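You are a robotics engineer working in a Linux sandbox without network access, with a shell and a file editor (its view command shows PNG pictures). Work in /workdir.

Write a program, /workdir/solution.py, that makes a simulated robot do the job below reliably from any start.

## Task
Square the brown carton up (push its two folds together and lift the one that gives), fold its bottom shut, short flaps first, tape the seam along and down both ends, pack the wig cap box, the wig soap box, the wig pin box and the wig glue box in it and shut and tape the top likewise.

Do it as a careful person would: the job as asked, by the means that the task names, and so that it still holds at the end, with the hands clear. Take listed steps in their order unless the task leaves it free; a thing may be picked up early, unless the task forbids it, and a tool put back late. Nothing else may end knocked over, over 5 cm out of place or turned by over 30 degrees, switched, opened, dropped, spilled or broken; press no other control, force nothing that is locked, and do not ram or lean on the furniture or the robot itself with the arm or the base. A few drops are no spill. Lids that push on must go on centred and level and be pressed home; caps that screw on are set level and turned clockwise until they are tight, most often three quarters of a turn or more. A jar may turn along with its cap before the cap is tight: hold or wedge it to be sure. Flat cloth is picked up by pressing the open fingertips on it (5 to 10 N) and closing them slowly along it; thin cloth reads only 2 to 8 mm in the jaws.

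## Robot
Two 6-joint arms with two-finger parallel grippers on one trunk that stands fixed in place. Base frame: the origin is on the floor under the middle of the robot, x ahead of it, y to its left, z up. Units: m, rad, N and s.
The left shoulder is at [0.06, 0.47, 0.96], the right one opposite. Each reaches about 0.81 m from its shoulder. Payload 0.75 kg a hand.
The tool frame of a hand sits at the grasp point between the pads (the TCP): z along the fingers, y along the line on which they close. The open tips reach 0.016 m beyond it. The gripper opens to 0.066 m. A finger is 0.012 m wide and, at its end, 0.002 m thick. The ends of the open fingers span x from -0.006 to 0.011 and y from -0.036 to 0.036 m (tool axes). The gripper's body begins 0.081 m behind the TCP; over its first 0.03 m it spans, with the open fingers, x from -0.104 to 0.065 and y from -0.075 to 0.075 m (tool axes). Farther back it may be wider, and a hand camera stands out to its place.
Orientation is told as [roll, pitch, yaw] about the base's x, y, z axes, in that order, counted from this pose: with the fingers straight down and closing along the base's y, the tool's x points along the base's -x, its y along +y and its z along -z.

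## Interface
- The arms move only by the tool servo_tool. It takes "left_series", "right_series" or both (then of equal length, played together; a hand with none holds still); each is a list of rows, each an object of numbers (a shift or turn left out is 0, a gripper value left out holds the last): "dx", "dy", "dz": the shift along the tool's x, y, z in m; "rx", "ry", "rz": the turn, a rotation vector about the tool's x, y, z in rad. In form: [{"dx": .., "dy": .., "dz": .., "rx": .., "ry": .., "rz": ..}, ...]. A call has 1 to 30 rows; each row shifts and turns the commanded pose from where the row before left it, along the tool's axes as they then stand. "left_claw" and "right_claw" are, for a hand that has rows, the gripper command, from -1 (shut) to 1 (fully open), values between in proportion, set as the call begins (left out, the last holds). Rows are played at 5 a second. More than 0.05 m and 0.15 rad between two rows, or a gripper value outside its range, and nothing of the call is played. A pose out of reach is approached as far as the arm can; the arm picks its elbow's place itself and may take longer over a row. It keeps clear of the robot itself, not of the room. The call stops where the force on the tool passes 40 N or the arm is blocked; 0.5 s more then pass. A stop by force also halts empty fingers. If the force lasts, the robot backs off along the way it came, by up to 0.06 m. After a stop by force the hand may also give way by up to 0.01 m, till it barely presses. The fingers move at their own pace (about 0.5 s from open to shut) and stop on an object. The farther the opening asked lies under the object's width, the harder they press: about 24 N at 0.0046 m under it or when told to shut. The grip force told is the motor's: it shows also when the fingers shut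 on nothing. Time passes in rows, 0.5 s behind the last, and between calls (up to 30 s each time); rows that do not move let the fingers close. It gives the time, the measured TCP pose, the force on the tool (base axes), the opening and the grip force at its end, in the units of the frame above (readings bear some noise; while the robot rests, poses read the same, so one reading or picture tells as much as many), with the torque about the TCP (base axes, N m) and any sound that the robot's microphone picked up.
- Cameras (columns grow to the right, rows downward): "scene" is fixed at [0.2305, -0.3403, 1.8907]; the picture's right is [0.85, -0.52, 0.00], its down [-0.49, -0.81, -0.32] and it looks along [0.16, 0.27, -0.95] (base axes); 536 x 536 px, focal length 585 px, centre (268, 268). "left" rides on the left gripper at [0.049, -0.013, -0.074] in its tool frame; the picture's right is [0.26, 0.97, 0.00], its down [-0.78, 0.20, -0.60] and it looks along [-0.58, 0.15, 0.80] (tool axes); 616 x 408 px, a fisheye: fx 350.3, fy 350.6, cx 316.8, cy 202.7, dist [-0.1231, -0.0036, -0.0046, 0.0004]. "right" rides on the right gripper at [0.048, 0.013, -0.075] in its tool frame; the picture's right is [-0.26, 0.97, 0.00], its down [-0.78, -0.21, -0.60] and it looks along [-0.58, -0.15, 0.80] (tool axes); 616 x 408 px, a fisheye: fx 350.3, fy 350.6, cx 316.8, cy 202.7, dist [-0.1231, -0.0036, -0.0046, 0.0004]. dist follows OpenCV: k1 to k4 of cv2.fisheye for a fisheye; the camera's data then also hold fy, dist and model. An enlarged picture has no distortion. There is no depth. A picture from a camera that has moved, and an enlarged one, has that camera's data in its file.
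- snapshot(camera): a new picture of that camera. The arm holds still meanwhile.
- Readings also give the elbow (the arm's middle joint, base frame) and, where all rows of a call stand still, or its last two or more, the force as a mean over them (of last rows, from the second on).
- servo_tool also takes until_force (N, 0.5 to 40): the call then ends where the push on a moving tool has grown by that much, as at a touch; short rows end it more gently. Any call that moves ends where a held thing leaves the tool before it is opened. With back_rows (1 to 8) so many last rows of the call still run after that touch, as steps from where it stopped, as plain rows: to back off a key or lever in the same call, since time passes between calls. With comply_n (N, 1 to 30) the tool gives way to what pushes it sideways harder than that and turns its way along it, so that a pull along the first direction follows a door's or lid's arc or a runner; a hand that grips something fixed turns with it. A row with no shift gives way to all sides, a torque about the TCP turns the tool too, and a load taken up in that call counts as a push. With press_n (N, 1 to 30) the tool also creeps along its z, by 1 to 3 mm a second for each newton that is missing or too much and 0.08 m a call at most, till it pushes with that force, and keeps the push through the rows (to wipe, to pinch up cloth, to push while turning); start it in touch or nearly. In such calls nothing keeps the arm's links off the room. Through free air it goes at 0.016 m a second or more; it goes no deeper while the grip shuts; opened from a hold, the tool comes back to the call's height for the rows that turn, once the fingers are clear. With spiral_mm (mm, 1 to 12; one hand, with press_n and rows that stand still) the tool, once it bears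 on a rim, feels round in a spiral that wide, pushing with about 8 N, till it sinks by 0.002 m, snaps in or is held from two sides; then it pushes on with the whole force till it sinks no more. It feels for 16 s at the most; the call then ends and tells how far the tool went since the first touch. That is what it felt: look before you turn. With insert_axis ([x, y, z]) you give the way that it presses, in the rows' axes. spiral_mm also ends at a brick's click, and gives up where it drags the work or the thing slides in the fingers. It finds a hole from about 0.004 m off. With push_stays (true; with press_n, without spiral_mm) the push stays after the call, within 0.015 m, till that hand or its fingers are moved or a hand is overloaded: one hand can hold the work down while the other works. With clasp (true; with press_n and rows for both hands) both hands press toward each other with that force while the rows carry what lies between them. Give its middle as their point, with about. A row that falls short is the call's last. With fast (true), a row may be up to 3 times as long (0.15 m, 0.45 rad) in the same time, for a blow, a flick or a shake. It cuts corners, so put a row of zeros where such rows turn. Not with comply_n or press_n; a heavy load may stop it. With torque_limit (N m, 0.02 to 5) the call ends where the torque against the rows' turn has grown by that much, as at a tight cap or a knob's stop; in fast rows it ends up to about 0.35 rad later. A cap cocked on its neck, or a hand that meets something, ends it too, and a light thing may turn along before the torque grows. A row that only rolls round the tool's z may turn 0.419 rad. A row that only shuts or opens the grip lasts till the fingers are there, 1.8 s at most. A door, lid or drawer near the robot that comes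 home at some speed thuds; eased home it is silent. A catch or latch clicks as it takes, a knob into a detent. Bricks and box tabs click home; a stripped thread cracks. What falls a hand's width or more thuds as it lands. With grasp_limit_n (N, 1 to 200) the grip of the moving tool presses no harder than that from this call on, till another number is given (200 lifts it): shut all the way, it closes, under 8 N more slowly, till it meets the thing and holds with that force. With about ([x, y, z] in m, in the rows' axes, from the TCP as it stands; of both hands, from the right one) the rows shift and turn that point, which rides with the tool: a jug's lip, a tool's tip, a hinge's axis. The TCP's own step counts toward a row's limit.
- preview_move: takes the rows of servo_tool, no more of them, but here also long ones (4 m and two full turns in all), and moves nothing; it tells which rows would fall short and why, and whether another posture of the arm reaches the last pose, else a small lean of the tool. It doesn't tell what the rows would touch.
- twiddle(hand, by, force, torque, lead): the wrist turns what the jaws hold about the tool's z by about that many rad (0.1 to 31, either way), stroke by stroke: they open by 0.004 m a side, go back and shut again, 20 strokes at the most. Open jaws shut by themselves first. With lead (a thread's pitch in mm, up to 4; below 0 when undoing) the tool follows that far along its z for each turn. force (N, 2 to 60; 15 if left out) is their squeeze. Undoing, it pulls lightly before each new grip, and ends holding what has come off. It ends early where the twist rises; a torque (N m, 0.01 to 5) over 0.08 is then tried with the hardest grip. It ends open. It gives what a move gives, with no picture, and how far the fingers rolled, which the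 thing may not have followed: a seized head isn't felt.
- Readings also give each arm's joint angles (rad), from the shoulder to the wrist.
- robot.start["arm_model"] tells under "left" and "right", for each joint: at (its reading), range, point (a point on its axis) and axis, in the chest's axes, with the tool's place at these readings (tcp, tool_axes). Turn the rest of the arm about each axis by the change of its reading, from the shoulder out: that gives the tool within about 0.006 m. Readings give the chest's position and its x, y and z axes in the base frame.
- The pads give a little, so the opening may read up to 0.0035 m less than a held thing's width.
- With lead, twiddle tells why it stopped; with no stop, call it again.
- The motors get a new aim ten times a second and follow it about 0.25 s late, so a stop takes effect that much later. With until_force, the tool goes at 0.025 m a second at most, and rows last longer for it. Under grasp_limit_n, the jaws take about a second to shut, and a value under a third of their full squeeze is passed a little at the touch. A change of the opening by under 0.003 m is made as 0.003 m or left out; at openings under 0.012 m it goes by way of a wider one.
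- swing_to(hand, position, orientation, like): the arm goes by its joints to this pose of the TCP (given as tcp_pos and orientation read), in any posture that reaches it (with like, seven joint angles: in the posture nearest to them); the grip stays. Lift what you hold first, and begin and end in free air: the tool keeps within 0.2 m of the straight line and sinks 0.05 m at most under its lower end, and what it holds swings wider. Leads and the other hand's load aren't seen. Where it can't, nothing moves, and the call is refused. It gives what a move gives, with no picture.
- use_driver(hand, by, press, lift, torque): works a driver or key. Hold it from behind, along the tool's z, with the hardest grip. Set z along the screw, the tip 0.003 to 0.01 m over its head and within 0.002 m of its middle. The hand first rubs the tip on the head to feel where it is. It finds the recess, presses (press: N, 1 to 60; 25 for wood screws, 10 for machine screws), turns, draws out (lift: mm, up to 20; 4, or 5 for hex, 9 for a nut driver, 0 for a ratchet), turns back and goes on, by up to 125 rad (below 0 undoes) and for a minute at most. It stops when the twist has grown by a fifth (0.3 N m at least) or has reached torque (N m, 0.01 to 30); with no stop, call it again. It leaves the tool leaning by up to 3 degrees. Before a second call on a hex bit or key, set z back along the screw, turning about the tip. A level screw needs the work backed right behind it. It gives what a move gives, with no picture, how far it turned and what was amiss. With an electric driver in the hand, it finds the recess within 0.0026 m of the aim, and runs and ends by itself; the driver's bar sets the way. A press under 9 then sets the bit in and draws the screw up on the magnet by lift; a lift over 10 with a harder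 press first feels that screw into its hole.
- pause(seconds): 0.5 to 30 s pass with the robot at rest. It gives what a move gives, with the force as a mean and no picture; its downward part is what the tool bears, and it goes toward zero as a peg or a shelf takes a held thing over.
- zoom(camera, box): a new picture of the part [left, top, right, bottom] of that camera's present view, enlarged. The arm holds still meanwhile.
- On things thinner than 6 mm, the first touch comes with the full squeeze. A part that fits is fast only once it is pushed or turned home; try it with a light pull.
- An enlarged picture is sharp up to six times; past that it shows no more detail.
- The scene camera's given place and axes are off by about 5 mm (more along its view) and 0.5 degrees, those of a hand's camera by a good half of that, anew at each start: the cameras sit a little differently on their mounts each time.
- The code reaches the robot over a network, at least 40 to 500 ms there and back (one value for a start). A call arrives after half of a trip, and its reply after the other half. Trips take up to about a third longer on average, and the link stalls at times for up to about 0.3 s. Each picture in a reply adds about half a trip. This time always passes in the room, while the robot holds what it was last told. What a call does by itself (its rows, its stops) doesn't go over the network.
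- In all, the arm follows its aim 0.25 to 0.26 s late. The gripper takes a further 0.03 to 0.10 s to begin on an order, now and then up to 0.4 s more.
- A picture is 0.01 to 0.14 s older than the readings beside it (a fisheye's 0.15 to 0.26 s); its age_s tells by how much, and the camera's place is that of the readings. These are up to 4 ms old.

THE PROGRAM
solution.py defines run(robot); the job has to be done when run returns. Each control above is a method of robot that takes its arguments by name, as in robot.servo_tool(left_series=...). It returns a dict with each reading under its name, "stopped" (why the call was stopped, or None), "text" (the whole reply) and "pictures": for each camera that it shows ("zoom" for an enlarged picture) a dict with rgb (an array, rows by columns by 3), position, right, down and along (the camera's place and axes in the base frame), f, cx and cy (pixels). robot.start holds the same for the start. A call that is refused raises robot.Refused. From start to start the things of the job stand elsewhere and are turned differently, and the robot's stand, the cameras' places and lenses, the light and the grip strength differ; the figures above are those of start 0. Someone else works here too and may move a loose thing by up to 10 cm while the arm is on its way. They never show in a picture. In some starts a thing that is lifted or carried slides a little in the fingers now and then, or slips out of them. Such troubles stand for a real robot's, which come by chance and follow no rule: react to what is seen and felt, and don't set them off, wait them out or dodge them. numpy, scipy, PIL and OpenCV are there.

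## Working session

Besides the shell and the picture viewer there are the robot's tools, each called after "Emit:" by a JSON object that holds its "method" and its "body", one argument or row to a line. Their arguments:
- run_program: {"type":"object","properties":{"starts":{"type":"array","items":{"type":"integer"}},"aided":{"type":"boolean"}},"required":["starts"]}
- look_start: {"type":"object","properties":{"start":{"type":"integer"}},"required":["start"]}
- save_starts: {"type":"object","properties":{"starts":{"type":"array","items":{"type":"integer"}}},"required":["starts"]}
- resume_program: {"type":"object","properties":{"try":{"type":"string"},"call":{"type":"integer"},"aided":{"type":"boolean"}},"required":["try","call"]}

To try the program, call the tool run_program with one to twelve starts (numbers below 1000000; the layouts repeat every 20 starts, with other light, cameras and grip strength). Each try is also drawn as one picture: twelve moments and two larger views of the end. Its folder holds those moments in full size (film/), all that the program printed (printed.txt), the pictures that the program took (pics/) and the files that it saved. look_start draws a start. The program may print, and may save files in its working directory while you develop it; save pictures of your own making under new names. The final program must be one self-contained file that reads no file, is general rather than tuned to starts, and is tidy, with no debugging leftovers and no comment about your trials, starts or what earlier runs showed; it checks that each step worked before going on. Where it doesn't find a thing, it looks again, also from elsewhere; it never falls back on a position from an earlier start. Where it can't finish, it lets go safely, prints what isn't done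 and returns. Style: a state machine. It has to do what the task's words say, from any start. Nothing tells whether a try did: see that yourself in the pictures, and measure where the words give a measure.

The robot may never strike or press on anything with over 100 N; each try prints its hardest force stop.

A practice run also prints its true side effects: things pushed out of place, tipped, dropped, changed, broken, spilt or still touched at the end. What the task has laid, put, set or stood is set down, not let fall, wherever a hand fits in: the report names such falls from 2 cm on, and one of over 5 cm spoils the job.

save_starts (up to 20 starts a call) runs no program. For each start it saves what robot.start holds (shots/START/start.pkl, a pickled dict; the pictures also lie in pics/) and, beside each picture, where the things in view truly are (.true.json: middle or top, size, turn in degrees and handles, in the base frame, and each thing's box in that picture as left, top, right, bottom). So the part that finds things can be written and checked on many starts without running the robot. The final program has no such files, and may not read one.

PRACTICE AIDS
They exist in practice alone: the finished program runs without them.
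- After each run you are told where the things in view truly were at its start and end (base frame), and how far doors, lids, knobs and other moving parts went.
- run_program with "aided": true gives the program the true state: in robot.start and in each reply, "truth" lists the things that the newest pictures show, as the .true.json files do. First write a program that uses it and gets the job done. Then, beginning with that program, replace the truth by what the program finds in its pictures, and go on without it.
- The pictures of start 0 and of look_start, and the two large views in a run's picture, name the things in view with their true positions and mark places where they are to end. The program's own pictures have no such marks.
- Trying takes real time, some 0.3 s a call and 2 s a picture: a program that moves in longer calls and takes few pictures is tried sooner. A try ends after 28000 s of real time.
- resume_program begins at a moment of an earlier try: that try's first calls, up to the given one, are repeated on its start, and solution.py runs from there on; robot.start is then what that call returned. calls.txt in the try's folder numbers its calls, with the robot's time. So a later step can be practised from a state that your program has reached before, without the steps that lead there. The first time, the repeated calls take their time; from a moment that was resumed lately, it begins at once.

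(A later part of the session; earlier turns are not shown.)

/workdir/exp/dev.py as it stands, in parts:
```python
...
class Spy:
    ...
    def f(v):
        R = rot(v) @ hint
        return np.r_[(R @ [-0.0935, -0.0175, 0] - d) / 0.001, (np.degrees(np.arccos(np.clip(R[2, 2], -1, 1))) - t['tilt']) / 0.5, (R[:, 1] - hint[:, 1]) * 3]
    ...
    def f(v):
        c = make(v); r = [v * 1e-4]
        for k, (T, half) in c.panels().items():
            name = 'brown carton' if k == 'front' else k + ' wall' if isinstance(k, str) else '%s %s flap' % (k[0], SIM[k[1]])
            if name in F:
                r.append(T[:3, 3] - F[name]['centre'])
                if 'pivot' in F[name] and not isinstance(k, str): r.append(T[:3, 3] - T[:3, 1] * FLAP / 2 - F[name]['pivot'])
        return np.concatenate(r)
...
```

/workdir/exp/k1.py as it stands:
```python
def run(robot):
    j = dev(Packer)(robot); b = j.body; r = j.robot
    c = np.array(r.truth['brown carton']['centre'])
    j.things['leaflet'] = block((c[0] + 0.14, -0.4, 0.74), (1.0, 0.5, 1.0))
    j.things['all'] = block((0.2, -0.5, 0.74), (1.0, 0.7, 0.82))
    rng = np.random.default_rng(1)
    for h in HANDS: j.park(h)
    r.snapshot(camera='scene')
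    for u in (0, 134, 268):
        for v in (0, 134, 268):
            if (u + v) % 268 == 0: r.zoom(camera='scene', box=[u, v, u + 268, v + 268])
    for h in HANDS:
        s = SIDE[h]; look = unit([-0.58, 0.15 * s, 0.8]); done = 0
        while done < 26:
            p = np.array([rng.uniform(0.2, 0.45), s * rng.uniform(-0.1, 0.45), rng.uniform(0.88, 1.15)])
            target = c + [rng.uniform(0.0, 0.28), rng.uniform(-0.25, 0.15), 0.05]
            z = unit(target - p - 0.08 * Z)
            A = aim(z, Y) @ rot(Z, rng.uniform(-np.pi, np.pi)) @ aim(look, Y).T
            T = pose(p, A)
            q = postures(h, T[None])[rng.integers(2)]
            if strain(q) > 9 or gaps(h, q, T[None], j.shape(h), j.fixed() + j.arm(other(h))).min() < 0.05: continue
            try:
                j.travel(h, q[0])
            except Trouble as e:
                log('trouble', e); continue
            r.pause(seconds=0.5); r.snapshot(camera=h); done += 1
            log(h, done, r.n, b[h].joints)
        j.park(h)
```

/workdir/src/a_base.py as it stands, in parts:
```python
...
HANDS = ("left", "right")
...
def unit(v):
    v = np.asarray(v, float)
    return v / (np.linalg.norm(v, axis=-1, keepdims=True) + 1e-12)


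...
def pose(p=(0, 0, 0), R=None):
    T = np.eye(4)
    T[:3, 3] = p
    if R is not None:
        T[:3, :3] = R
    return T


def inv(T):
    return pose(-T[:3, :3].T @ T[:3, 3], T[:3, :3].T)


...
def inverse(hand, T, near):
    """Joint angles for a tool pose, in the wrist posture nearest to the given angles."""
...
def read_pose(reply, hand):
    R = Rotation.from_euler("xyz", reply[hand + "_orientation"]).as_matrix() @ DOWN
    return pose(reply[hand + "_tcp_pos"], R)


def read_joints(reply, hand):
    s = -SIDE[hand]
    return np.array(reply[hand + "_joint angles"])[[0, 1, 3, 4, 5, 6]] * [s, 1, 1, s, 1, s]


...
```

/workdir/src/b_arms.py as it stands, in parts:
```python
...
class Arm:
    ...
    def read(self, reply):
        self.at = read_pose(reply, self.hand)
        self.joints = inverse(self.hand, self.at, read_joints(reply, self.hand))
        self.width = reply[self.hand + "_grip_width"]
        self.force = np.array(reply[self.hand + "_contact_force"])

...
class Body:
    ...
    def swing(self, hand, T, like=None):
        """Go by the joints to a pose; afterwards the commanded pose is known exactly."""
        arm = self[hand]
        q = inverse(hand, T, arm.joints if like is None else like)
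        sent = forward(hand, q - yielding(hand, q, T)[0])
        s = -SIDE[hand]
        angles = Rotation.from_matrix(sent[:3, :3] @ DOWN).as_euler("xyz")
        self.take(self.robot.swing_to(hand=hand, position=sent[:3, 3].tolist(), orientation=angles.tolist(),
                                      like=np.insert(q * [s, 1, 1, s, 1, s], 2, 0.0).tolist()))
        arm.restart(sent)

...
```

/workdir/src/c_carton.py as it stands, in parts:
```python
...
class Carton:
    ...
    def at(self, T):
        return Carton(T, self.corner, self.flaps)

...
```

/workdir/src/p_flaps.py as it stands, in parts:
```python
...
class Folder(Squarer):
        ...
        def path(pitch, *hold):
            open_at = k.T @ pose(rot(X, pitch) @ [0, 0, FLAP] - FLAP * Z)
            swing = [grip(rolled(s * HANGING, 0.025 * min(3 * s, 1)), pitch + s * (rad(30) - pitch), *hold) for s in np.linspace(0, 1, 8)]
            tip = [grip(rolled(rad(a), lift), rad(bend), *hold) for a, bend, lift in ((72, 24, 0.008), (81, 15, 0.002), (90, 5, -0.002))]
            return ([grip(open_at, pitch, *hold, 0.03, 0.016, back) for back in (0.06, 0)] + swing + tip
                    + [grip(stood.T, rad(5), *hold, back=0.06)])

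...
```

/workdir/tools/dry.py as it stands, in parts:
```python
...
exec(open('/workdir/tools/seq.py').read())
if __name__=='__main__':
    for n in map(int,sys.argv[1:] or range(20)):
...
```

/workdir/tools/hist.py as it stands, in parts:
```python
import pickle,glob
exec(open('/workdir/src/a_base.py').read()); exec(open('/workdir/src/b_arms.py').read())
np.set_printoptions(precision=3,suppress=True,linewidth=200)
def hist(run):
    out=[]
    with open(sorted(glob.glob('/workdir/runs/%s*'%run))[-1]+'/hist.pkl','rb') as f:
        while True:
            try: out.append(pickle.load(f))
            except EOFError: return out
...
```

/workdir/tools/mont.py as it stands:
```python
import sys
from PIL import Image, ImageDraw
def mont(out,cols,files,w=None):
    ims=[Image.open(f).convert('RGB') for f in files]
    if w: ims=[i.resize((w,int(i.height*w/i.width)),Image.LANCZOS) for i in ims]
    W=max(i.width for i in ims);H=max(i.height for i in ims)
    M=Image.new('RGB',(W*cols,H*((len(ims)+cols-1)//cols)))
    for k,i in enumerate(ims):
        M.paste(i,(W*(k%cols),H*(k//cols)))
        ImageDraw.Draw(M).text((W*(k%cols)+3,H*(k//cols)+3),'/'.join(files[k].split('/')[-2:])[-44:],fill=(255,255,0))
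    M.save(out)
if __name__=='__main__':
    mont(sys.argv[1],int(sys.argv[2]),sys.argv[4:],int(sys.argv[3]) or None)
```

Emit:
{"method": "run_program", "body": {
  "starts": [9,0,4],
  "aided": true
}}

```text
start 9: the program ran to its end; ended at 295 s after 188 calls; force stops 0; side effects: none; picture: runs/082_start9/film.png
truly, at the start (base frame, m): brown carton middle [0.4, 0.165, 0.742], turned -90.0 degrees; wig cap box middle [0.278, -0.202, 0.761], turned -97.0 degrees; brown carton inside top [0.355, 0.165, 0.818], turned -90.0 degrees; wig soap box middle [0.364, -0.209, 0.76], turned -95.0 degrees; wig pin box middle [0.446, -0.216, 0.758], turned -94.0 degrees; wig glue box middle [0.517, -0.222, 0.759], turned -92.0 degrees; brown carton left bottom flap middle [0.315, 0.2, 0.748], turned to 0.0 degrees (shut 90.0, open 0.0); brown carton front bottom flap middle [0.311, 0.165, 0.742], turned to 0.0 degrees (shut 90.0, open 0.0); brown carton left wall middle [0.4, 0.2, 0.748], turned to 2.0 degrees (shut 90.0, open 0.0); brown carton back bottom flap middle [0.311, 0.015, 0.751], turned to 0.0 degrees (shut 90.0, open 0.0); order tray middle [0.398, -0.212, 0.745], turned -95.0 degrees; brown carton back wall middle [0.4, 0.015, 0.751], turned to 178.0 degrees (shut 90.0, open 0.0); brown carton left top flap middle [0.485, 0.2, 0.748], turned to 0.0 degrees (shut 90.0, open 0.0); brown carton front top flap middle [0.489, 0.165, 0.742], turned to 0.0 degrees (shut 90.0, open 0.0); brown carton back top flap middle [0.489, 0.015, 0.751], turned to 0.0 degrees (shut 90.0, open 0.0); red tape gun middle [0.401, 0.418, 0.773], turned -4.0 degrees
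truly, at the end (base frame, m): wig cap box middle [0.278, -0.202, 0.761], turned -97.0 degrees; brown carton inside top [0.355, 0.165, 0.818], turned -90.0 degrees; wig soap box middle [0.364, -0.209, 0.76], turned -95.0 degrees; wig pin box middle [0.446, -0.216, 0.758], turned -94.0 degrees; wig glue box middle [0.517, -0.222, 0.759], turned -92.0 degrees; red tape gun middle [0.401, 0.418, 0.773], turned -4.0 degrees; packing tray middle [0.406, 0.418, 0.745], turned -94.0 degrees
truly, parts that move: brown carton left bottom flap turns from 90 (shut) to 0 (open) degrees: 0 at the start, 0 to 0 on the way, 0 at the end; brown carton front bottom flap turns from 90 (shut) to 0 (open) degrees: 0 at the start, 0 to 0 on the way, 0 at the end; brown carton left wall turns from 90 (shut) to 0 (open) degrees: 2 at the start, 2 to 2 on the way, 2 at the end; brown carton back bottom flap turns from 90 (shut) to 0 (open) degrees: 0 at the start, 0 to 0 on the way, 0 at the end; brown carton back wall turns from 90 (shut) to 0 (open) degrees: 178 at the start, 178 to 178 on the way, 178 at the end; brown carton left top flap turns from 90 (shut) to 0 (open) degrees: 0 at the start, 0 to 0 on the way, 0 at the end; brown carton front top flap turns from 90 (shut) to 0 (open) degrees: 0 at the start, 0 to 0 on the way, 0 at the end; brown carton back top flap turns from 90 (shut) to 0 (open) degrees: 0 at the start, 0 to 0 on the way, 0 at the end

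start 0: the program crashed; ended at 0 s after 0 calls; force stops 0; side effects: none; picture: runs/082_start0/film.png
truly, at the start (base frame, m): wig cap box middle [0.391, -0.276, 0.761], turned -79.0 degrees; brown carton inside top [0.455, 0.165, 0.818], turned -90.0 degrees; wig soap box middle [0.475, -0.256, 0.76], turned -78.0 degrees; wig pin box middle [0.555, -0.238, 0.758], turned -76.0 degrees; wig glue box middle [0.625, -0.222, 0.759], turned -75.0 degrees; brown carton front bottom flap middle [0.411, 0.165, 0.742], turned to 0.0 degrees (shut 90.0, open 0.0); brown carton left bottom flap middle [0.415, 0.2, 0.748], turned to 0.0 degrees (shut 90.0, open 0.0); brown carton back bottom flap middle [0.411, 0.015, 0.751], turned to 0.0 degrees (shut 90.0, open 0.0); brown carton left wall middle [0.5, 0.2, 0.748], turned to 2.0 degrees (shut 90.0, open 0.0); brown carton back wall middle [0.5, 0.015, 0.751], turned to 178.0 degrees (shut 90.0, open 0.0); brown carton right wall middle [0.5, -0.02, 0.744], turned to 2.0 degrees (shut 90.0, open 0.0); brown carton left top flap middle [0.585, 0.2, 0.748], turned to 0.0 degrees (shut 90.0, open 0.0); brown carton front top flap middle [0.589, 0.165, 0.742], turned to 0.0 degrees (shut 90.0, open 0.0); brown carton back top flap middle [0.589, 0.015, 0.751], turned to 0.0 degrees (shut 90.0, open 0.0); red tape gun middle [0.501, 0.411, 0.773], turned 3.0 degrees; packing tray middle [0.505, 0.411, 0.745], turned -87.0 degrees
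truly, at the end (base frame, m): wig cap box middle [0.391, -0.276, 0.761], turned -79.0 degrees; brown carton inside top [0.455, 0.165, 0.818], turned -90.0 degrees; wig soap box middle [0.475, -0.256, 0.76], turned -78.0 degrees; wig pin box middle [0.555, -0.238, 0.758], turned -76.0 degrees; wig glue box middle [0.625, -0.222, 0.759], turned -75.0 degrees; brown carton front bottom flap middle [0.411, 0.165, 0.742], turned to 0.0 degrees (shut 90.0, open 0.0); brown carton left bottom flap middle [0.415, 0.2, 0.748], turned to 0.0 degrees (shut 90.0, open 0.0); brown carton back bottom flap middle [0.411, 0.015, 0.751], turned to 0.0 degrees (shut 90.0, open 0.0); brown carton left wall middle [0.5, 0.2, 0.748], turned to 2.0 degrees (shut 90.0, open 0.0); brown carton back wall middle [0.5, 0.015, 0.751], turned to 178.0 degrees (shut 90.0, open 0.0); brown carton right wall middle [0.5, -0.02, 0.744], turned to 2.0 degrees (shut 90.0, open 0.0); brown carton left top flap middle [0.585, 0.2, 0.748], turned to 0.0 degrees (shut 90.0, open 0.0); brown carton front top flap middle [0.589, 0.165, 0.742], turned to 0.0 degrees (shut 90.0, open 0.0); brown carton back top flap middle [0.589, 0.015, 0.751], turned to 0.0 degrees (shut 90.0, open 0.0); red tape gun middle [0.501, 0.411, 0.773], turned 3.0 degrees; packing tray middle [0.505, 0.411, 0.745], turned -87.0 degrees
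truly, parts that move: brown carton front bottom flap turns from 90 (shut) to 0 (open) degrees: 0 at the start, 0 to 0 on the way, 0 at the end; brown carton left bottom flap turns from 90 (shut) to 0 (open) degrees: 0 at the start, 0 to 0 on the way, 0 at the end; brown carton back bottom flap turns from 90 (shut) to 0 (open) degrees: 0 at the start, 0 to 0 on the way, 0 at the end; brown carton left wall turns from 90 (shut) to 0 (open) degrees: 2 at the start, 2 to 2 on the way, 2 at the end; brown carton back wall turns from 90 (shut) to 0 (open) degrees: 178 at the start, 178 to 178 on the way, 178 at the end; brown carton right wall turns from 90 (shut) to 0 (open) degrees: 2 at the start, 2 to 2 on the way, 2 at the end; brown carton left top flap turns from 90 (shut) to 0 (open) degrees: 0 at the start, 0 to 0 on the way, 0 at the end; brown carton front top flap turns from 90 (shut) to 0 (open) degrees: 0 at the start, 0 to 0 on the way, 0 at the end
Traceback (most recent call last):
  File "solution.py", line 1447, in run
    c = np.array(r.truth['brown carton']['centre'])
                 ~~~~~~~^^^^^^^^^^^^^^^^
KeyError: 'brown carton'

start 4: the program ran to its end; ended at 306 s after 186 calls; force stops 0; side effects: none; picture: runs/082_start4/film.png
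truly, at the start (base frame, m): brown carton middle [0.45, 0.215, 0.742], turned -90.0 degrees; wig cap box middle [0.344, -0.198, 0.761], turned -81.0 degrees; brown carton inside top [0.405, 0.215, 0.818], turned -90.0 degrees; wig soap box middle [0.429, -0.18, 0.76], turned -79.0 degrees; wig pin box middle [0.509, -0.164, 0.758], turned -78.0 degrees; wig glue box middle [0.58, -0.15, 0.759], turned -76.0 degrees; brown carton left bottom flap middle [0.365, 0.25, 0.748], turned to 0.0 degrees (shut 90.0, open 0.0); brown carton front bottom flap middle [0.361, 0.215, 0.742], turned to 0.0 degrees (shut 90.0, open 0.0); brown carton left wall middle [0.45, 0.25, 0.748], turned to 2.0 degrees (shut 90.0, open 0.0); brown carton right bottom flap middle [0.365, 0.03, 0.744], turned to -0.0 degrees (shut 90.0, open 0.0); order tray middle [0.462, -0.174, 0.745], turned -78.0 degrees; brown carton back bottom flap middle [0.361, 0.065, 0.751], turned to 0.0 degrees (shut 90.0, open 0.0); brown carton left top flap middle [0.535, 0.25, 0.748], turned to 0.0 degrees (shut 90.0, open 0.0); brown carton front top flap middle [0.539, 0.215, 0.742], turned to 0.0 degrees (shut 90.0, open 0.0); brown carton back wall middle [0.45, 0.065, 0.751], turned to 178.0 degrees (shut 90.0, open 0.0); red tape gun middle [0.455, 0.478, 0.773], turned -8.0 degrees
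truly, at the end (base frame, m): brown carton middle [0.45, 0.215, 0.742], turned -90.0 degrees; wig cap box middle [0.344, -0.198, 0.761], turned -81.0 degrees; brown carton inside top [0.405, 0.215, 0.818], turned -90.0 degrees; wig soap box middle [0.429, -0.18, 0.76], turned -79.0 degrees; wig pin box middle [0.509, -0.164, 0.758], turned -78.0 degrees; wig glue box middle [0.58, -0.15, 0.759], turned -76.0 degrees; red tape gun middle [0.455, 0.478, 0.773], turned -8.0 degrees; packing tray middle [0.459, 0.477, 0.745], turned -98.0 degrees
truly, parts that move: brown carton left bottom flap turns from 90 (shut) to 0 (open) degrees: 0 at the start, 0 to 0 on the way, 0 at the end; brown carton front bottom flap turns from 90 (shut) to 0 (open) degrees: 0 at the start, 0 to 0 on the way, 0 at the end; brown carton left wall turns from 90 (shut) to 0 (open) degrees: 2 at the start, 2 to 2 on the way, 2 at the end; brown carton right bottom flap turns from 90 (shut) to 0 (open) degrees: -0 at the start, -0 to -0 on the way, -0 at the end; brown carton back bottom flap turns from 90 (shut) to 0 (open) degrees: 0 at the start, 0 to 0 on the way, 0 at the end; brown carton left top flap turns from 90 (shut) to 0 (open) degrees: 0 at the start, 0 to 0 on the way, 0 at the end; brown carton front top flap turns from 90 (shut) to 0 (open) degrees: 0 at the start, 0 to 0 on the way, 0 at the end; brown carton back wall turns from 90 (shut) to 0 (open) degrees: 178 at the start, 178 to 178 on the way, 178 at the end
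```

```bash
cd /workdir; ls runs/082_start9/pics | wc -l; ls runs/082_start9/pics | head -20; grep -c trouble runs/082_start*/log.txt; mkdir -p keep; cp -r runs/082_start9 runs/082_start4 keep/; python3 tools/mont.py /tmp/m.png 4 450 $(ls runs/082_start4/pics/*left.png | head -8) $(ls runs/082_start4/pics/*right.png | head -4) $(ls runs/082_start4/pics/*zoom.png | head -4)
```

```text
122
000_left.json
000_left.png
000_right.json
000_right.png
000_scene.json
000_scene.png
003_scene.json
003_scene.png
004_zoom.json
004_zoom.png
005_zoom.json
005_zoom.png
006_zoom.json
006_zoom.png
007_zoom.json
007_zoom.png
008_zoom.json
008_zoom.png
011_left.json
011_left.png
runs/082_start0/log.txt:0
runs/082_start4/log.txt:0
runs/082_start9/log.txt:0
```

View /tmp/m.png

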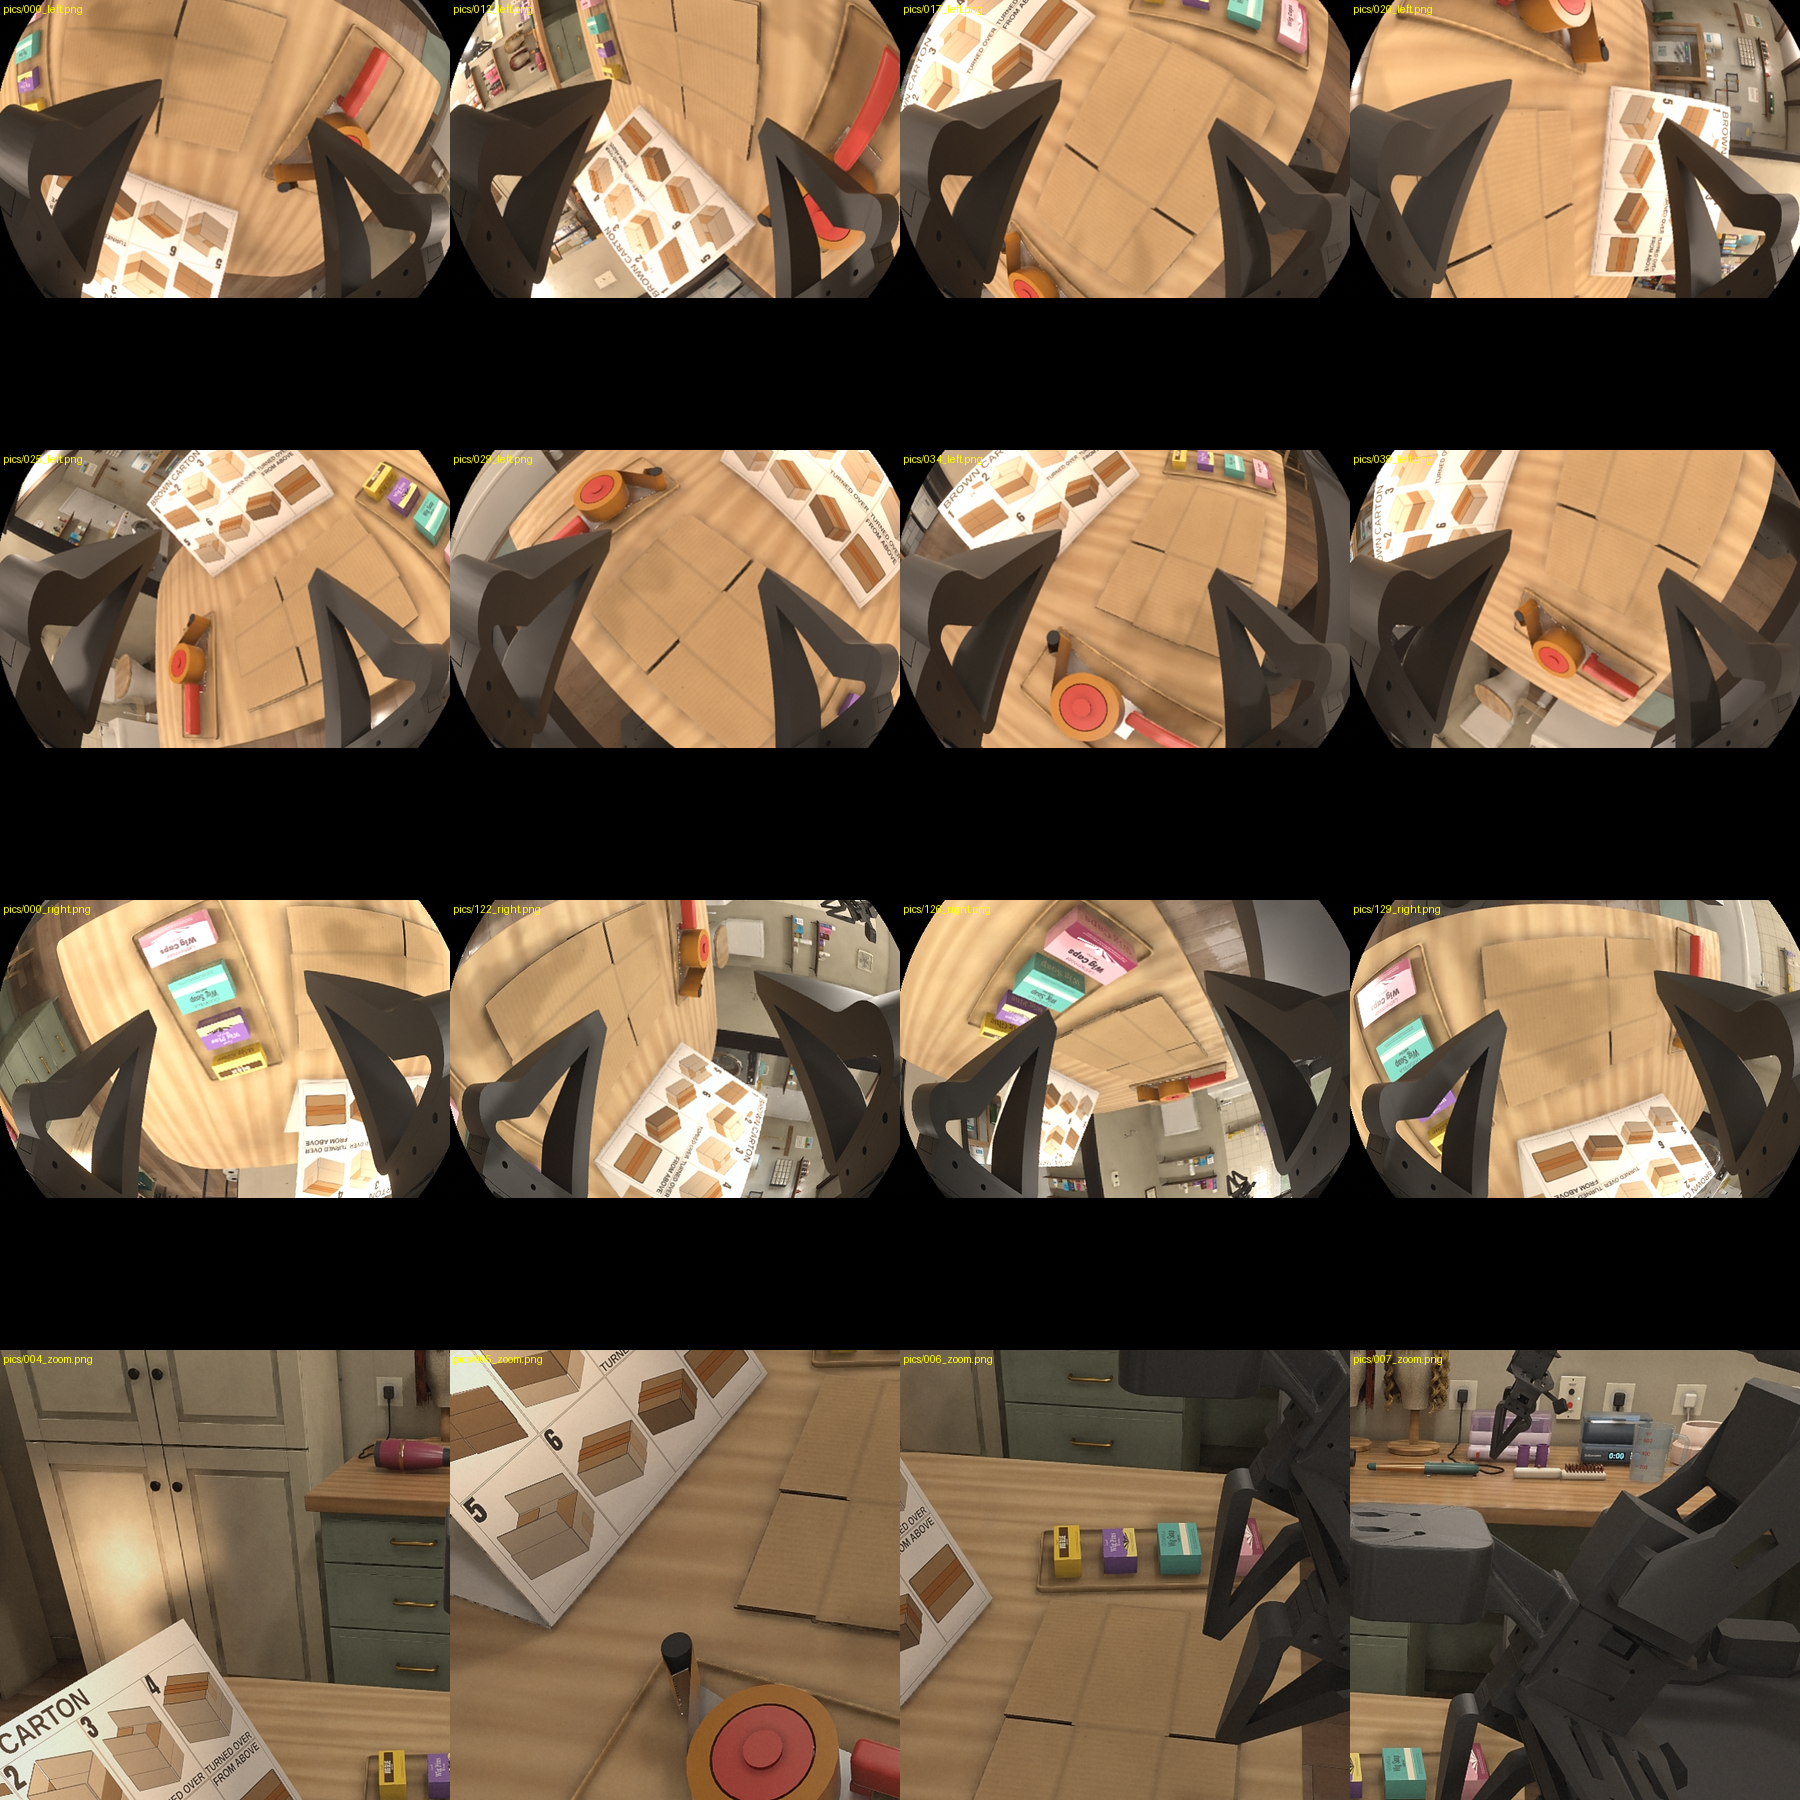

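```bash
cd /workdir; cat > tools/sfm.py <<'E'
import sys,glob,pickle,json,time,itertools
import numpy as np,cv2
sys.path.insert(0,'tools'); import rect
exec(open('src/a_base.py').read()); exec(open('src/b_arms.py').read())
np.set_printoptions(precision=2,suppress=True,linewidth=200)
def rays(c,uv):
    x,y=(uv[:,0]-c['cx'])/c['f'],(uv[:,1]-c['cy'])/c.get('fy',c['f'])
    if c.get('model')=='fisheye':
        td=np.hypot(x,y)+1e-9; t=np.linspace(0,1.6,800); k=c['dist']; f=t*(1+k[0]*t**2+k[1]*t**4+k[2]*t**6+k[3]*t**8); n=f.argmax()
        t=np.interp(td,f[:n],t[:n]); return np.c_[np.sin(t)*x/td,np.sin(t)*y/td,np.cos(t)]
    return unit(np.c_[x,y,np.ones(len(x))])
def load(run):
    H=[];f=open(run+'/hist.pkl','rb')
    try:
        while True: H.append(pickle.load(f))
    except EOFError: pass
    views=[];last=None;prev={h:[] for h in HANDS}
    pics={int(p.split('/')[-1][:3]):p for p in glob.glob(run+'/pics/*.png') if '/000' not in p}
    for n,k,r,a in H:
        if 'left_tcp_pos' in r:
            last=r
            for h in HANDS: prev[h].append(inverse(h,read_pose(r,h),read_joints(r,h)))
        if k in('snapshot','zoom'):
            c=rect.load(pics[n]); cam=pics[n].split('_')[-1][:-4]; c['cam']='scene' if cam=='zoom' else cam; c['n']=n
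            U,_,Vt=np.linalg.svd(np.column_stack([c['right'],c['down'],c['along']])); c['T']=pose(c['position'],U@Vt)
            if cam in HANDS:
                c['tool']=read_pose(last,cam); c['q']=prev[cam][-1]; c['past']=np.array(prev[cam]); c['reply']=last
            views.append(c)
    return views
def features(views):
    sift=cv2.SIFT_create(2500,contrastThreshold=0.02)
    masks={}
    for h in HANDS:
        g=np.array([v['rgb'].astype(np.float32) for v in views if v['cam']==h])
        warm=np.percentile(g[...,0]-g[...,2],85,axis=0); m=(warm>25).astype(np.uint8)
        masks[h]=cv2.erode(cv2.morphologyEx(m,cv2.MORPH_OPEN,np.ones((5,5))),np.ones((9,9)))
    for v in views:
        g=cv2.cvtColor(v['rgb'],cv2.COLOR_RGB2GRAY); m=masks.get(v['cam']); s=2 if m is not None else 1
        if s>1: g=cv2.resize(g,None,fx=s,fy=s,interpolation=cv2.INTER_CUBIC); m=cv2.resize(m,None,fx=s,fy=s)
        kp,d=sift.detectAndCompute(g,m)
        uv=(np.array([k.pt for k in kp])-0.25+0.5)/s
        v['uv']=uv; v['size']=np.array([k.size for k in kp])/s; v['d']=np.sqrt(d/(d.sum(1,keepdims=True)+1e-6)).astype(np.float32); v['rays']=rays(v,uv)
    return masks
def match(a,b):
    S=a['d']@b['d'].T; j=S.argmax(1); i=np.arange(len(j)); best=S[i,j]; S2=S.copy(); S2[i,j]=0
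    ok=(S.argmax(0)[j]==i)&((1-best)<0.7*(1-S2.max(1))); i,j=i[ok],j[ok]
    A,B=a['rays'][i]@a['T'][:3,:3].T,b['rays'][j]@b['T'][:3,:3].T; base=b['T'][:3,3]-a['T'][:3,3]
    if np.linalg.norm(base)>0.01:
        e=unit(base); err=np.abs(np.cross(A,B)@e)/np.sqrt(np.linalg.norm(np.cross(A,e),axis=1)**2+np.linalg.norm(np.cross(B,e),axis=1)**2)
        ok=(err<0.12)&(a['rays'][i,2]>0.3)&(b['rays'][j,2]>0.3)
    else: return []
    i,j=i[ok],j[ok]
    if len(i)<15: return []
    P,Q=a['rays'][i],b['rays'][j]
    E,inl=cv2.findEssentialMat(P[:,:2]/P[:,2:],Q[:,:2]/Q[:,2:],np.eye(3),cv2.USAC_MAGSAC,0.999,0.004)
    if inl is None or inl.sum()<15: return []
    ok=inl[:,0]>0
    return list(zip(i[ok],j[ok]))
def tracks(views):
    from scipy.sparse.csgraph import connected_components
    from scipy.sparse import coo_matrix
    off=np.r_[0,np.cumsum([len(v['uv']) for v in views])]; E=[]
    for a,b in itertools.combinations(range(len(views)),2):
        E+=[(off[a]+i,off[b]+j) for i,j in match(views[a],views[b])]
    E=np.array(E); n,lab=connected_components(coo_matrix((np.ones(len(E)),(E[:,0],E[:,1])),shape=(off[-1],)*2),directed=False)
    view=np.repeat(np.arange(len(views)),np.diff(off)); R=np.concatenate([v['rays'] for v in views])
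    cnt=np.bincount(lab); ok=cnt[lab]>=3
    return view[ok],np.unique(lab[ok],return_inverse=True)[1],R[ok],np.concatenate([v['size'] for v in views])[ok]
if __name__=='__main__':
    run=sys.argv[1]; V=load(run); t=time.time(); m=features(V); print('feat',time.time()-t,[len(v['uv']) for v in V])
    cv2.imwrite('/tmp/mask.png',np.hstack([m[h]*255 for h in HANDS]))
    T=tracks(V); print('tracks',time.time()-t,T[1].max(),np.bincount(T[0]))
    for v in V: v.pop('d')
    pickle.dump((V,T),open(run+'/sfm.pkl','wb'))
E
(python3 tools/sfm.py keep/082_start9 & python3 tools/sfm.py keep/082_start4; wait)
```

```text
Traceback (most recent call last):
  File "/workdir/tools/sfm.py", line 70, in <module>
    run=sys.argv[1]; V=load(run); t=time.time(); m=features(V); print('feat',time.time()-t,[len(v['uv']) for v in V])
                       ~~~~^^^^^
  File "/workdir/tools/sfm.py", line 24, in load
    c=rect.load(pics[n]); cam=pics[n].split('_')[-1][:-4]; c['cam']='scene' if cam=='zoom' else cam; c['n']=n
                ~~~~^^^
KeyError: 11
Traceback (most recent call last):
  File "/workdir/tools/sfm.py", line 70, in <module>
    run=sys.argv[1]; V=load(run); t=time.time(); m=features(V); print('feat',time.time()-t,[len(v['uv']) for v in V])
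                       ~~~~^^^^^
  File "/workdir/tools/sfm.py", line 24, in load
    c=rect.load(pics[n]); cam=pics[n].split('_')[-1][:-4]; c['cam']='scene' if cam=='zoom' else cam; c['n']=n
                ~~~~^^^
KeyError: 15
```

```bash
cd /workdir; python3 - <<'E'
s=open('tools/sfm.py').read()
s=s.replace("""pics={int(p.split('/')[-1][:3]):p for p in glob.glob(run+'/pics/*.png') if '/000' not in p}""","""pics=sorted(p for p in glob.glob(run+'/pics/*.png') if '/000' not in p)""")
s=s.replace("c=rect.load(pics[n]); cam=pics[n].split","p=pics[len(views)]; c=rect.load(p); cam=p.split")
open('tools/sfm.py','w').write(s)
E
grep -c refused keep/082_start*/log.txt; grep -i refus keep/082_start4/calls.txt | head -3 | cut -c1-300; (python3 tools/sfm.py keep/082_start9 & python3 tools/sfm.py keep/082_start4; wait)
```

```text
keep/082_start4/log.txt:0
keep/082_start9/log.txt:0
feat 10.187909364700317 [660, 426, 364, 330, 368, 81, 2131, 2106, 1994, 2008, 1300, 1805, 1365, 2091, 1261, 1751, 2114, 1265, 1888, 1036, 1553, 1857, 1237, 2241, 2166, 1686, 1712, 1976, 1216, 1615, 1108, 1971, 1481, 1445, 1041, 1402, 1518, 1146, 1682, 1905, 1644, 1355, 1094, 1641, 1488, 1887, 1412, 1227, 1721, 1130, 1558, 1620, 1710, 1945, 1299, 1247, 1176, 1456]
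tracks 60.840423583984375 2939 [247 116  98 117  22   0 629 718 470 944 353 582 358 904 249 440 628 290 665 213 539 674 392 727 652 554 700 693 432 722 217 568 809 617 490 707 651 552 612 892 923 547 476 893 729 983 572 358 842
 615 761 701 762 937 507 556 440 608]
feat 11.40596079826355 [1120, 688, 443, 465, 944, 241, 2223, 1363, 1820, 2186, 1325, 1567, 1274, 2217, 1467, 2192, 1320, 1580, 1260, 1480, 1717, 1677, 2262, 2177, 1383, 1817, 1919, 1230, 757, 1955, 1121, 1995, 2046, 1944, 1975, 1981, 1965, 1945, 1809, 1992, 2038, 1998, 1908, 1862, 1863, 1957, 1915, 2081, 1910, 1880, 1859, 2106, 1850, 1918, 1921, 2091, 1963, 1905]
tracks 68.87984585762024 3290 [ 243  148   99   82    0    0  642  556  466 1043  460  548  423  823  495  705  397  603  383  479  739  416  655  641  550  701  902  477  189 1023  300  485  826  538  725  728  435  619  473
  494  679  707  428  659  641  635  594  756  577  397  354  698  629  594  492  912  359  528]
```

```bash
cd /workdir; cat > tools/ba.py <<'E'
import sys; sys.path.insert(0,'tools')
from sfm import *
import scipy.sparse as sp
def adjust(cameras,sigma,view,track,ray,size,x=None,scales=(0.03,0.03,0.01,0.01,0.004,0.004,0.002,0.002,0.0015,0.0015,0.0015,0.0015)):
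    """cameras(x) -> poses; x has prior N(0,sigma)."""
    x=np.zeros(len(sigma)) if x is None else x.copy(); n=track.max()+1
    b1=unit(np.cross(ray,[0,1,0.])); B=np.stack([b1,np.cross(ray,b1)],1); w=np.ones(len(view))
    T=cameras(x); d=np.einsum('nij,nj->ni',T[view,:3,:3],ray); M=np.eye(3)-d[:,:,None]*d[:,None,:]; P=None
    for s in (1,0.05,0.03,0.03):
        if P is not None:
            v=P[track]-T[view,:3,3]; w=1/(1+(np.linalg.norm(unit(v)-d,axis=1)/s)**2)**2
        A=np.zeros((n,3,3)); g=np.zeros((n,3)); np.add.at(A,track,M*w[:,None,None]); np.add.at(g,track,np.einsum('nij,nj->ni',M,T[view,:3,3])*w[:,None])
        P=np.linalg.solve(A+1e-9*np.eye(3),g[...,None])[...,0]
    base=1/np.maximum(1,size/4)
    for s in scales:
        T=cameras(x); D=np.zeros((len(T),6,len(x)))
        for k in range(len(x)):
            y=x.copy(); y[k]+=1e-5; U=cameras(y); dR=U[:,:3,:3]@T[:,:3,:3].transpose(0,2,1)
            D[:,:3,k]=(U[:,:3,3]-T[:,:3,3])/1e-5; D[:,3:,k]=np.stack([dR[:,2,1],dR[:,0,2],dR[:,1,0]],1)/1e-5
        Bw=B@T[view,:3,:3].transpose(0,2,1); v=P[track]-T[view,:3,3]; far=np.linalg.norm(v,axis=1); u=v/far[:,None]
        e=np.einsum('nij,nj->ni',Bw,u); front=(np.einsum('nij,nj->ni',T[view,:3,:3],ray)*u).sum(1)>0.9
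        err=np.linalg.norm(e,axis=1)*base; w=front*(far>0.08)*base/s/(1+(err/s)**2)
        Jp=Bw/far[:,None,None]*w[:,None,None]; Jc=np.concatenate([-Jp,np.cross(Jp,v[:,None])],2); e=e*w[:,None]
        rows=np.arange(2*len(view)).reshape(-1,2,1)
        def sparse(J,idx,k,m): return sp.csr_matrix((J.ravel(),(np.broadcast_to(rows,J.shape).ravel(),np.broadcast_to(idx[:,None,None]*k+np.arange(k),J.shape).ravel())),shape=(2*len(view),m*k))
        Sp,Sc=sparse(Jp,track,3,n),sparse(Jc,view,6,len(T))
        A=np.zeros((n,3,3)); np.add.at(A,track,Jp.transpose(0,2,1)@Jp); Ai=sp.bsr_matrix((np.linalg.inv(A+25*np.eye(3)),np.arange(n),np.arange(n+1)))
        W=Sc.T@Sp; gp=Sp.T@e.ravel(); H=(Sc.T@Sc-W@Ai@W.T).toarray(); g=Sc.T@e.ravel()-W@(Ai@gp); D=D.reshape(-1,len(x))
        H=D.T@H@D+np.diag(1/sigma**2); dx=-np.linalg.solve(H,D.T@g+x/sigma**2); x+=dx
        P-=(Ai@(gp+W.T@(D@dx))).reshape(-1,3)
    return x,P,err,H
def moved(T,x):
    out=T.copy(); out[:,:3,3]+=x[:,:3]; out[:,:3,:3]=Rotation.from_rotvec(x[:,3:]).as_matrix()@T[:,:3,:3]; return out
if __name__=='__main__':
    run=sys.argv[1]; V,tr=pickle.load(open(run+'/sfm.pkl','rb'))
    T0=np.array([v['T'] for v in V]); grp=np.array([0 if v['cam']=='scene' else i-5 for i,v in enumerate(V)])
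    sig=np.tile([0.01]*3+[0.05]*3,grp.max()+1)
    cams=lambda x: moved(T0,x.reshape(-1,6)[grp])
    t=time.time(); x,P,err,H=adjust(cams,sig,*tr); x,P,err,H=adjust(cams,sig,*tr,x=x,scales=(0.004,0.002)+(0.0015,)*6); print(time.time()-t,'median err',np.median(err)*1000,'inl',(err<0.003).mean())
    T=cams(x)
    for i,v in enumerate(V): print(v['cam'],(x.reshape(-1,6)[grp[i]]*[1000,1000,1000,57.3,57.3,57.3]),round(np.median(err[tr[0]==i])*1000,2) if (tr[0]==i).any() else '',v.get('q'))
    pickle.dump((T,P,err),open(run+'/free.pkl','wb'))
E
export OMP_NUM_THREADS=1; (python3 tools/ba.py keep/082_start9 > /tmp/a.txt 2>&1 & python3 tools/ba.py keep/082_start4 > /tmp/b.txt 2>&1; wait); cat /tmp/a.txt; head -3 /tmp/b.txt
```

```text
1.9990222454071045 median err 2.6270016419440188 inl 0.5188426339629618
scene [  9.63 -52.07 -22.51   0.47  -0.29  -0.82] 1.14 None
scene [  9.63 -52.07 -22.51   0.47  -0.29  -0.82] 1.1 None
scene [  9.63 -52.07 -22.51   0.47  -0.29  -0.82] 5.77 None
scene [  9.63 -52.07 -22.51   0.47  -0.29  -0.82] 0.49 None
scene [  9.63 -52.07 -22.51   0.47  -0.29  -0.82] 0.37 None
scene [  9.63 -52.07 -22.51   0.47  -0.29  -0.82]  None
left [ 12.39 -35.68  16.43  -1.14   1.48   3.31] 4.95 [ 0.42  0.08  2.31 -0.9   1.37  1.28]
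left [  9.77 -17.97  -5.33  -1.97   2.14   1.72] 2.71 [-1.58 -0.34  2.02 -2.22 -1.7  -2.65]
left [  2.06 -19.82   7.17  -2.7    0.4    3.06] 7.91 [-1.11 -0.02  2.47 -1.87 -1.1   2.82]
left [ 9.4   3.19 -1.35 -2.64  2.45  1.45] 2.17 [-1.52  0.4   1.48  1.27  1.48  2.4 ]
left [ -5.84 -11.14  -2.57  -2.23   0.96   1.86] 31.3 [-1.01  0.6   0.9   0.71  1.83  1.86]
left [  2.48 -27.15   7.69  -2.65   1.87   1.8 ] 2.96 [ 0.29 -0.16  2.12  1.96 -1.31  2.13]
left [-2.24 -7.47  5.08 -2.05  2.29  2.65] 7.23 [-0.93  0.38  1.17  0.24  1.38 -2.47]
left [11.86 -7.08  4.91 -1.27  4.17  2.36] 3.32 [-1.25 -0.1   1.77  0.11  0.76 -1.74]
left [10.93 -9.54 13.72 -1.34  3.42  3.36] 3.81 [-0.81  0.11  2.31 -2.12  0.45  0.39]
left [  0.98 -20.48   8.68  -2.36   2.78   2.05] 3.93 [-0.06  0.    2.1   1.82 -1.07  1.97]
left [ -8.07 -14.69   4.14  -2.8    1.39   2.71] 5.65 [-0.92  0.46  1.35  0.52  1.21  0.44]
left [ 2.63 -9.29  7.42 -2.65  2.19  3.35] 8.34 [-0.94 -0.04  2.19 -2.07 -0.53 -0.35]
left [  3.87 -21.18  -0.69  -4.05   2.21   1.89] 5.69 [-0.59 -0.67  2.55 -2.16 -0.35 -1.2 ]
left [  1.6  -16.32   6.3   -0.74   2.04   2.9 ] 6.46 [-0.84  0.31  1.33 -0.27  1.55 -0.27]
left [  3.98 -18.36   4.46  -2.74   2.93   1.91] 6.5 [-0.32 -0.2   1.87 -0.81  0.97 -1.09]
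left [ -1.19 -20.38  -0.97  -4.33   1.55   1.77] 3.48 [-0.55 -0.33  2.32  1.48  0.45  1.56]
left [ 6.59  0.52  3.2  -1.63  3.86  2.36] 2.57 [-1.24  0.32  1.32  0.33  0.9  -2.52]
left [ 14.03 -28.1   10.43  -1.85   2.48   1.99] 2.32 [-0.04 -0.59  2.37  2.24 -1.46 -2.83]
left [  4.14 -26.34   4.88  -3.87   1.36   1.5 ] 3.49 [ 0.25 -0.43  2.55 -1.77  0.86 -1.52]
left [ -4.01 -18.53  -5.36  -3.75   2.15   1.66] 8.62 [-0.62 -0.21  1.74  0.32  0.87  2.85]
left [ 8.46 -7.23  6.8  -1.    3.28  2.91] 3.76 [-1.23  0.08  1.6  -2.96 -1.1   1.5 ]
left [ 0.39  2.46  4.52 -3.01  1.75  2.27] 5.4 [-1.23  0.54  1.6  -1.67 -1.18 -1.1 ]
left [  4.29 -12.67   6.43  -2.22   2.9    2.89] 7.48 [-0.83 -0.17  2.   -0.05  0.71 -2.05]
left [ 2.89  2.86  2.36 -2.92  2.7   2.15] 3.4 [-1.28  0.44  1.62  1.36  1.    2.  ]
left [ -6.67 -21.27  -6.34  -2.37  -0.08   1.63] 11.82 [-0.75  0.37  1.1   0.7   1.92  1.38]
left [ 13.17 -18.62  13.88  -2.24   3.02   2.67] 7.25 [-0.27 -0.28  2.62 -1.76  0.82  0.45]
right [-5.11 10.31 -0.28 -0.72 -3.67  1.72] 2.7 [ 0.77  0.19  2.13 -1.22 -0.7   2.39]
right [-1.88 22.11  2.44 -1.14 -1.84  3.18] 1.35 [ 0.39 -0.34  2.45  0.6   0.85 -1.13]
right [-8.74  6.61 -8.28 -0.4  -2.63  1.77] 1.98 [0.65 0.43 1.24 0.69 1.42 0.49]
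right [-0.43 11.21 -2.43 -0.33 -3.81  2.  ] 2.61 [ 0.96 -0.01  2.24  1.82  0.5  -0.38]
right [-6.1   1.41 -4.24 -2.12 -2.81  1.02] 3.93 [ 1.33  0.34  1.46  1.87 -0.97  1.3 ]
right [ -5.07  16.8  -14.34  -2.03  -3.2    1.09] 1.46 [ 0.43 -0.43  2.11  1.04  1.01  1.24]
right [-11.84  26.59 -11.26  -2.56  -2.25   0.61] 1.3 [-0.06 -0.22  2.32 -1.47 -1.31 -2.21]
right [-0.02 15.01 -0.73 -1.27 -2.94  2.61] 2.25 [ 0.71 -0.29  2.34  0.66  0.57  0.14]
right [ -6.8   13.69 -13.02  -0.84  -2.13   1.55] 2.21 [0.48 0.12 1.3  0.52 1.66 0.08]
right [-8.21 27.36  2.89 -0.54 -1.31  3.19] 1.83 [-0.13 -0.03  2.31  0.73  1.2  -1.64]
right [-7.27 15.13 -8.83 -1.66 -3.56  0.91] 2.89 [ 0.58 -0.15  2.23 -1.4  -0.8  -2.74]
right [ 0.92 12.27 -4.83 -1.8  -2.37  0.47] 1.83 [ 1.62 -0.01  1.86 -1.43  1.37 -0.82]
right [-8.75 22.88 -2.32 -2.17 -2.97  1.5 ] 2.1 [ 0.65 -0.25  2.63  2.72  0.71  0.32]
right [-4.95 18.33 -1.55 -0.73 -3.07  1.76] 1.79 [ 0.33 -0.06  2.4  -1.64 -1.13  2.4 ]
right [-14.21  25.71 -12.82  -0.83  -1.48   1.26] 2.99 [-0.09  0.21  1.26  0.78  1.99 -0.42]
right [ 2.69 13.38 -7.46 -1.08 -0.9   1.39] 2.33 [ 1.42  0.05  1.54 -0.7   1.91 -0.41]
right [-4.76 18.48  1.49 -2.1  -2.04  2.53] 1.25 [ 0.93 -0.14  2.09 -0.54  0.68 -0.65]
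right [-0.54  2.32 -5.78 -0.31 -3.31  1.74] 2.72 [ 1.02  0.49  1.05 -2.91 -1.17 -2.75]
right [-0.6  24.67 -4.81 -3.5  -2.37 -0.3 ] 1.56 [ 0.34 -1.33  2.77 -2.44 -0.41 -0.4 ]
right [-3.86 23.02  2.4  -0.47 -2.15  2.94] 1.79 [ 0.09 -0.14  2.54  1.08  1.07 -1.14]
right [-7.89 27.84 -0.49 -2.05 -1.86  1.27] 1.4 [ 0.48  0.06  2.77 -0.3  -1.42 -2.92]
right [ 0.66  7.63 -4.52 -1.59 -1.82  1.36] 1.87 [ 1.47  0.34  1.29  2.16 -1.52  2.49]
right [ 0.96 26.42  3.63 -2.29 -1.78  2.63] 1.75 [ 0.74 -0.64  2.58 -0.41  0.66 -0.53]
right [ 1.43  7.02  5.26 -0.55 -3.08  2.91] 1.72 [ 1.16  0.37  1.7   2.89 -0.54 -2.53]
right [-9.72  7.15 -5.06 -1.83 -0.93  1.31] 7.66 [ 1.1   0.45  1.12  2.25 -1.61  2.03]
right [-7.77 23.11  3.38 -1.82 -1.93  3.09] 1.26 [ 0.35 -0.12  2.26 -2.53 -0.56  1.52]
1.9345695972442627 median err 2.0561156075043914 inl 0.5564365971107544
scene [  9.69 -55.2  -10.65   0.48   0.5   -0.59] 1.01 None
scene [  9.69 -55.2  -10.65   0.48   0.5   -0.59] 0.99 None
```

```bash
cd /workdir; cat > /tmp/t.py <<'E'
import sys; sys.path.insert(0,'tools')
from ba import *
run='keep/082_start9'; V,tr=pickle.load(open(run+'/sfm.pkl','rb'))
view,track,ray,size=tr
print(np.percentile(np.bincount(track),[10,50,90,99,100]), np.percentile(size,[10,50,90]))
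T0=np.array([v['T'] for v in V]); grp=np.array([0 if v['cam']=='scene' else i-5 for i,v in enumerate(V)])
sig=np.tile([0.01]*3+[0.05]*3,grp.max()+1)
cams=lambda x: moved(T0,x.reshape(-1,6)[grp]); x=None
for sc in (0.03,0.015,0.008,0.004,0.002,0.002):
    x,P,err,H=adjust(cams,sig,*tr,x=x,scales=(sc,)*10); print(sc,np.median(err)*1000,(err<0.003).mean(),x[:3]*1000,x[6:12]*1000)
r=np.arccos(ray[:,2]); hand=view>5
for a in np.arange(0,1.3,0.15): 
    m=hand&(r>a)&(r<a+0.15); print(round(a,2),m.sum(),np.median(err[m])*1000)
print(np.percentile(P,[5,25,50,75,95],axis=0))
E
python3 /tmp/t.py
```

```text
[   3.      5.     21.     83.61 1777.  ] [1.48 2.4  6.19]
0.03 5.11246722758501 0.3665608726465966 [  5.08 -24.14 -18.11] [ 16.48 -22.82   9.   -26.32   3.58  32.18]
0.015 3.195270750524868 0.4847933935229409 [  6.32 -32.51 -19.96] [ 14.35 -25.01  11.92 -20.16  14.54  47.4 ]
0.008 2.502047834195001 0.5349274335192432 [  7.67 -38.85 -19.11] [ 12.72 -27.57  13.91 -18.78  21.46  54.42]
0.004 2.2113359496170313 0.5429082057128771 [  8.94 -45.08 -18.92] [ 12.19 -30.55  14.76 -19.54  24.46  57.27]
0.002 2.4330415478580973 0.5271931716636367 [  9.29 -47.95 -19.8 ] [ 12.22 -32.35  15.55 -20.11  26.39  58.18]
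0.002 2.437768192983201 0.526546082026315 [  9.19 -46.26 -18.29] [ 12.13 -30.86  15.16 -20.32  26.76  58.52]
0.0 1068 9.020341212093399
0.15 4616 6.365234547898335
0.3 7248 3.987432199663025
0.45 9039 1.858563936383547
0.6 5351 1.6235869212544352
0.75 3067 1.1466845981571012
0.9 1392 1.4301816672901433
1.05 72 6.123272358592653
1.2 0 nan
[[ 0.26 -0.3   0.66]
 [ 0.44 -0.14  0.79]
 [ 0.67  0.11  0.84]
 [ 0.76  0.36  0.98]
 [ 3.24  2.25  1.53]]
numpy/_core/fromnumeric.py:3860: RuntimeWarning: Mean of empty slice.
  return _methods._mean(a, axis=axis, dtype=dtype,
numpy/_core/_methods.py:144: RuntimeWarning: invalid value encountered in scalar divide
  ret = ret.dtype.type(ret / rcount)
```

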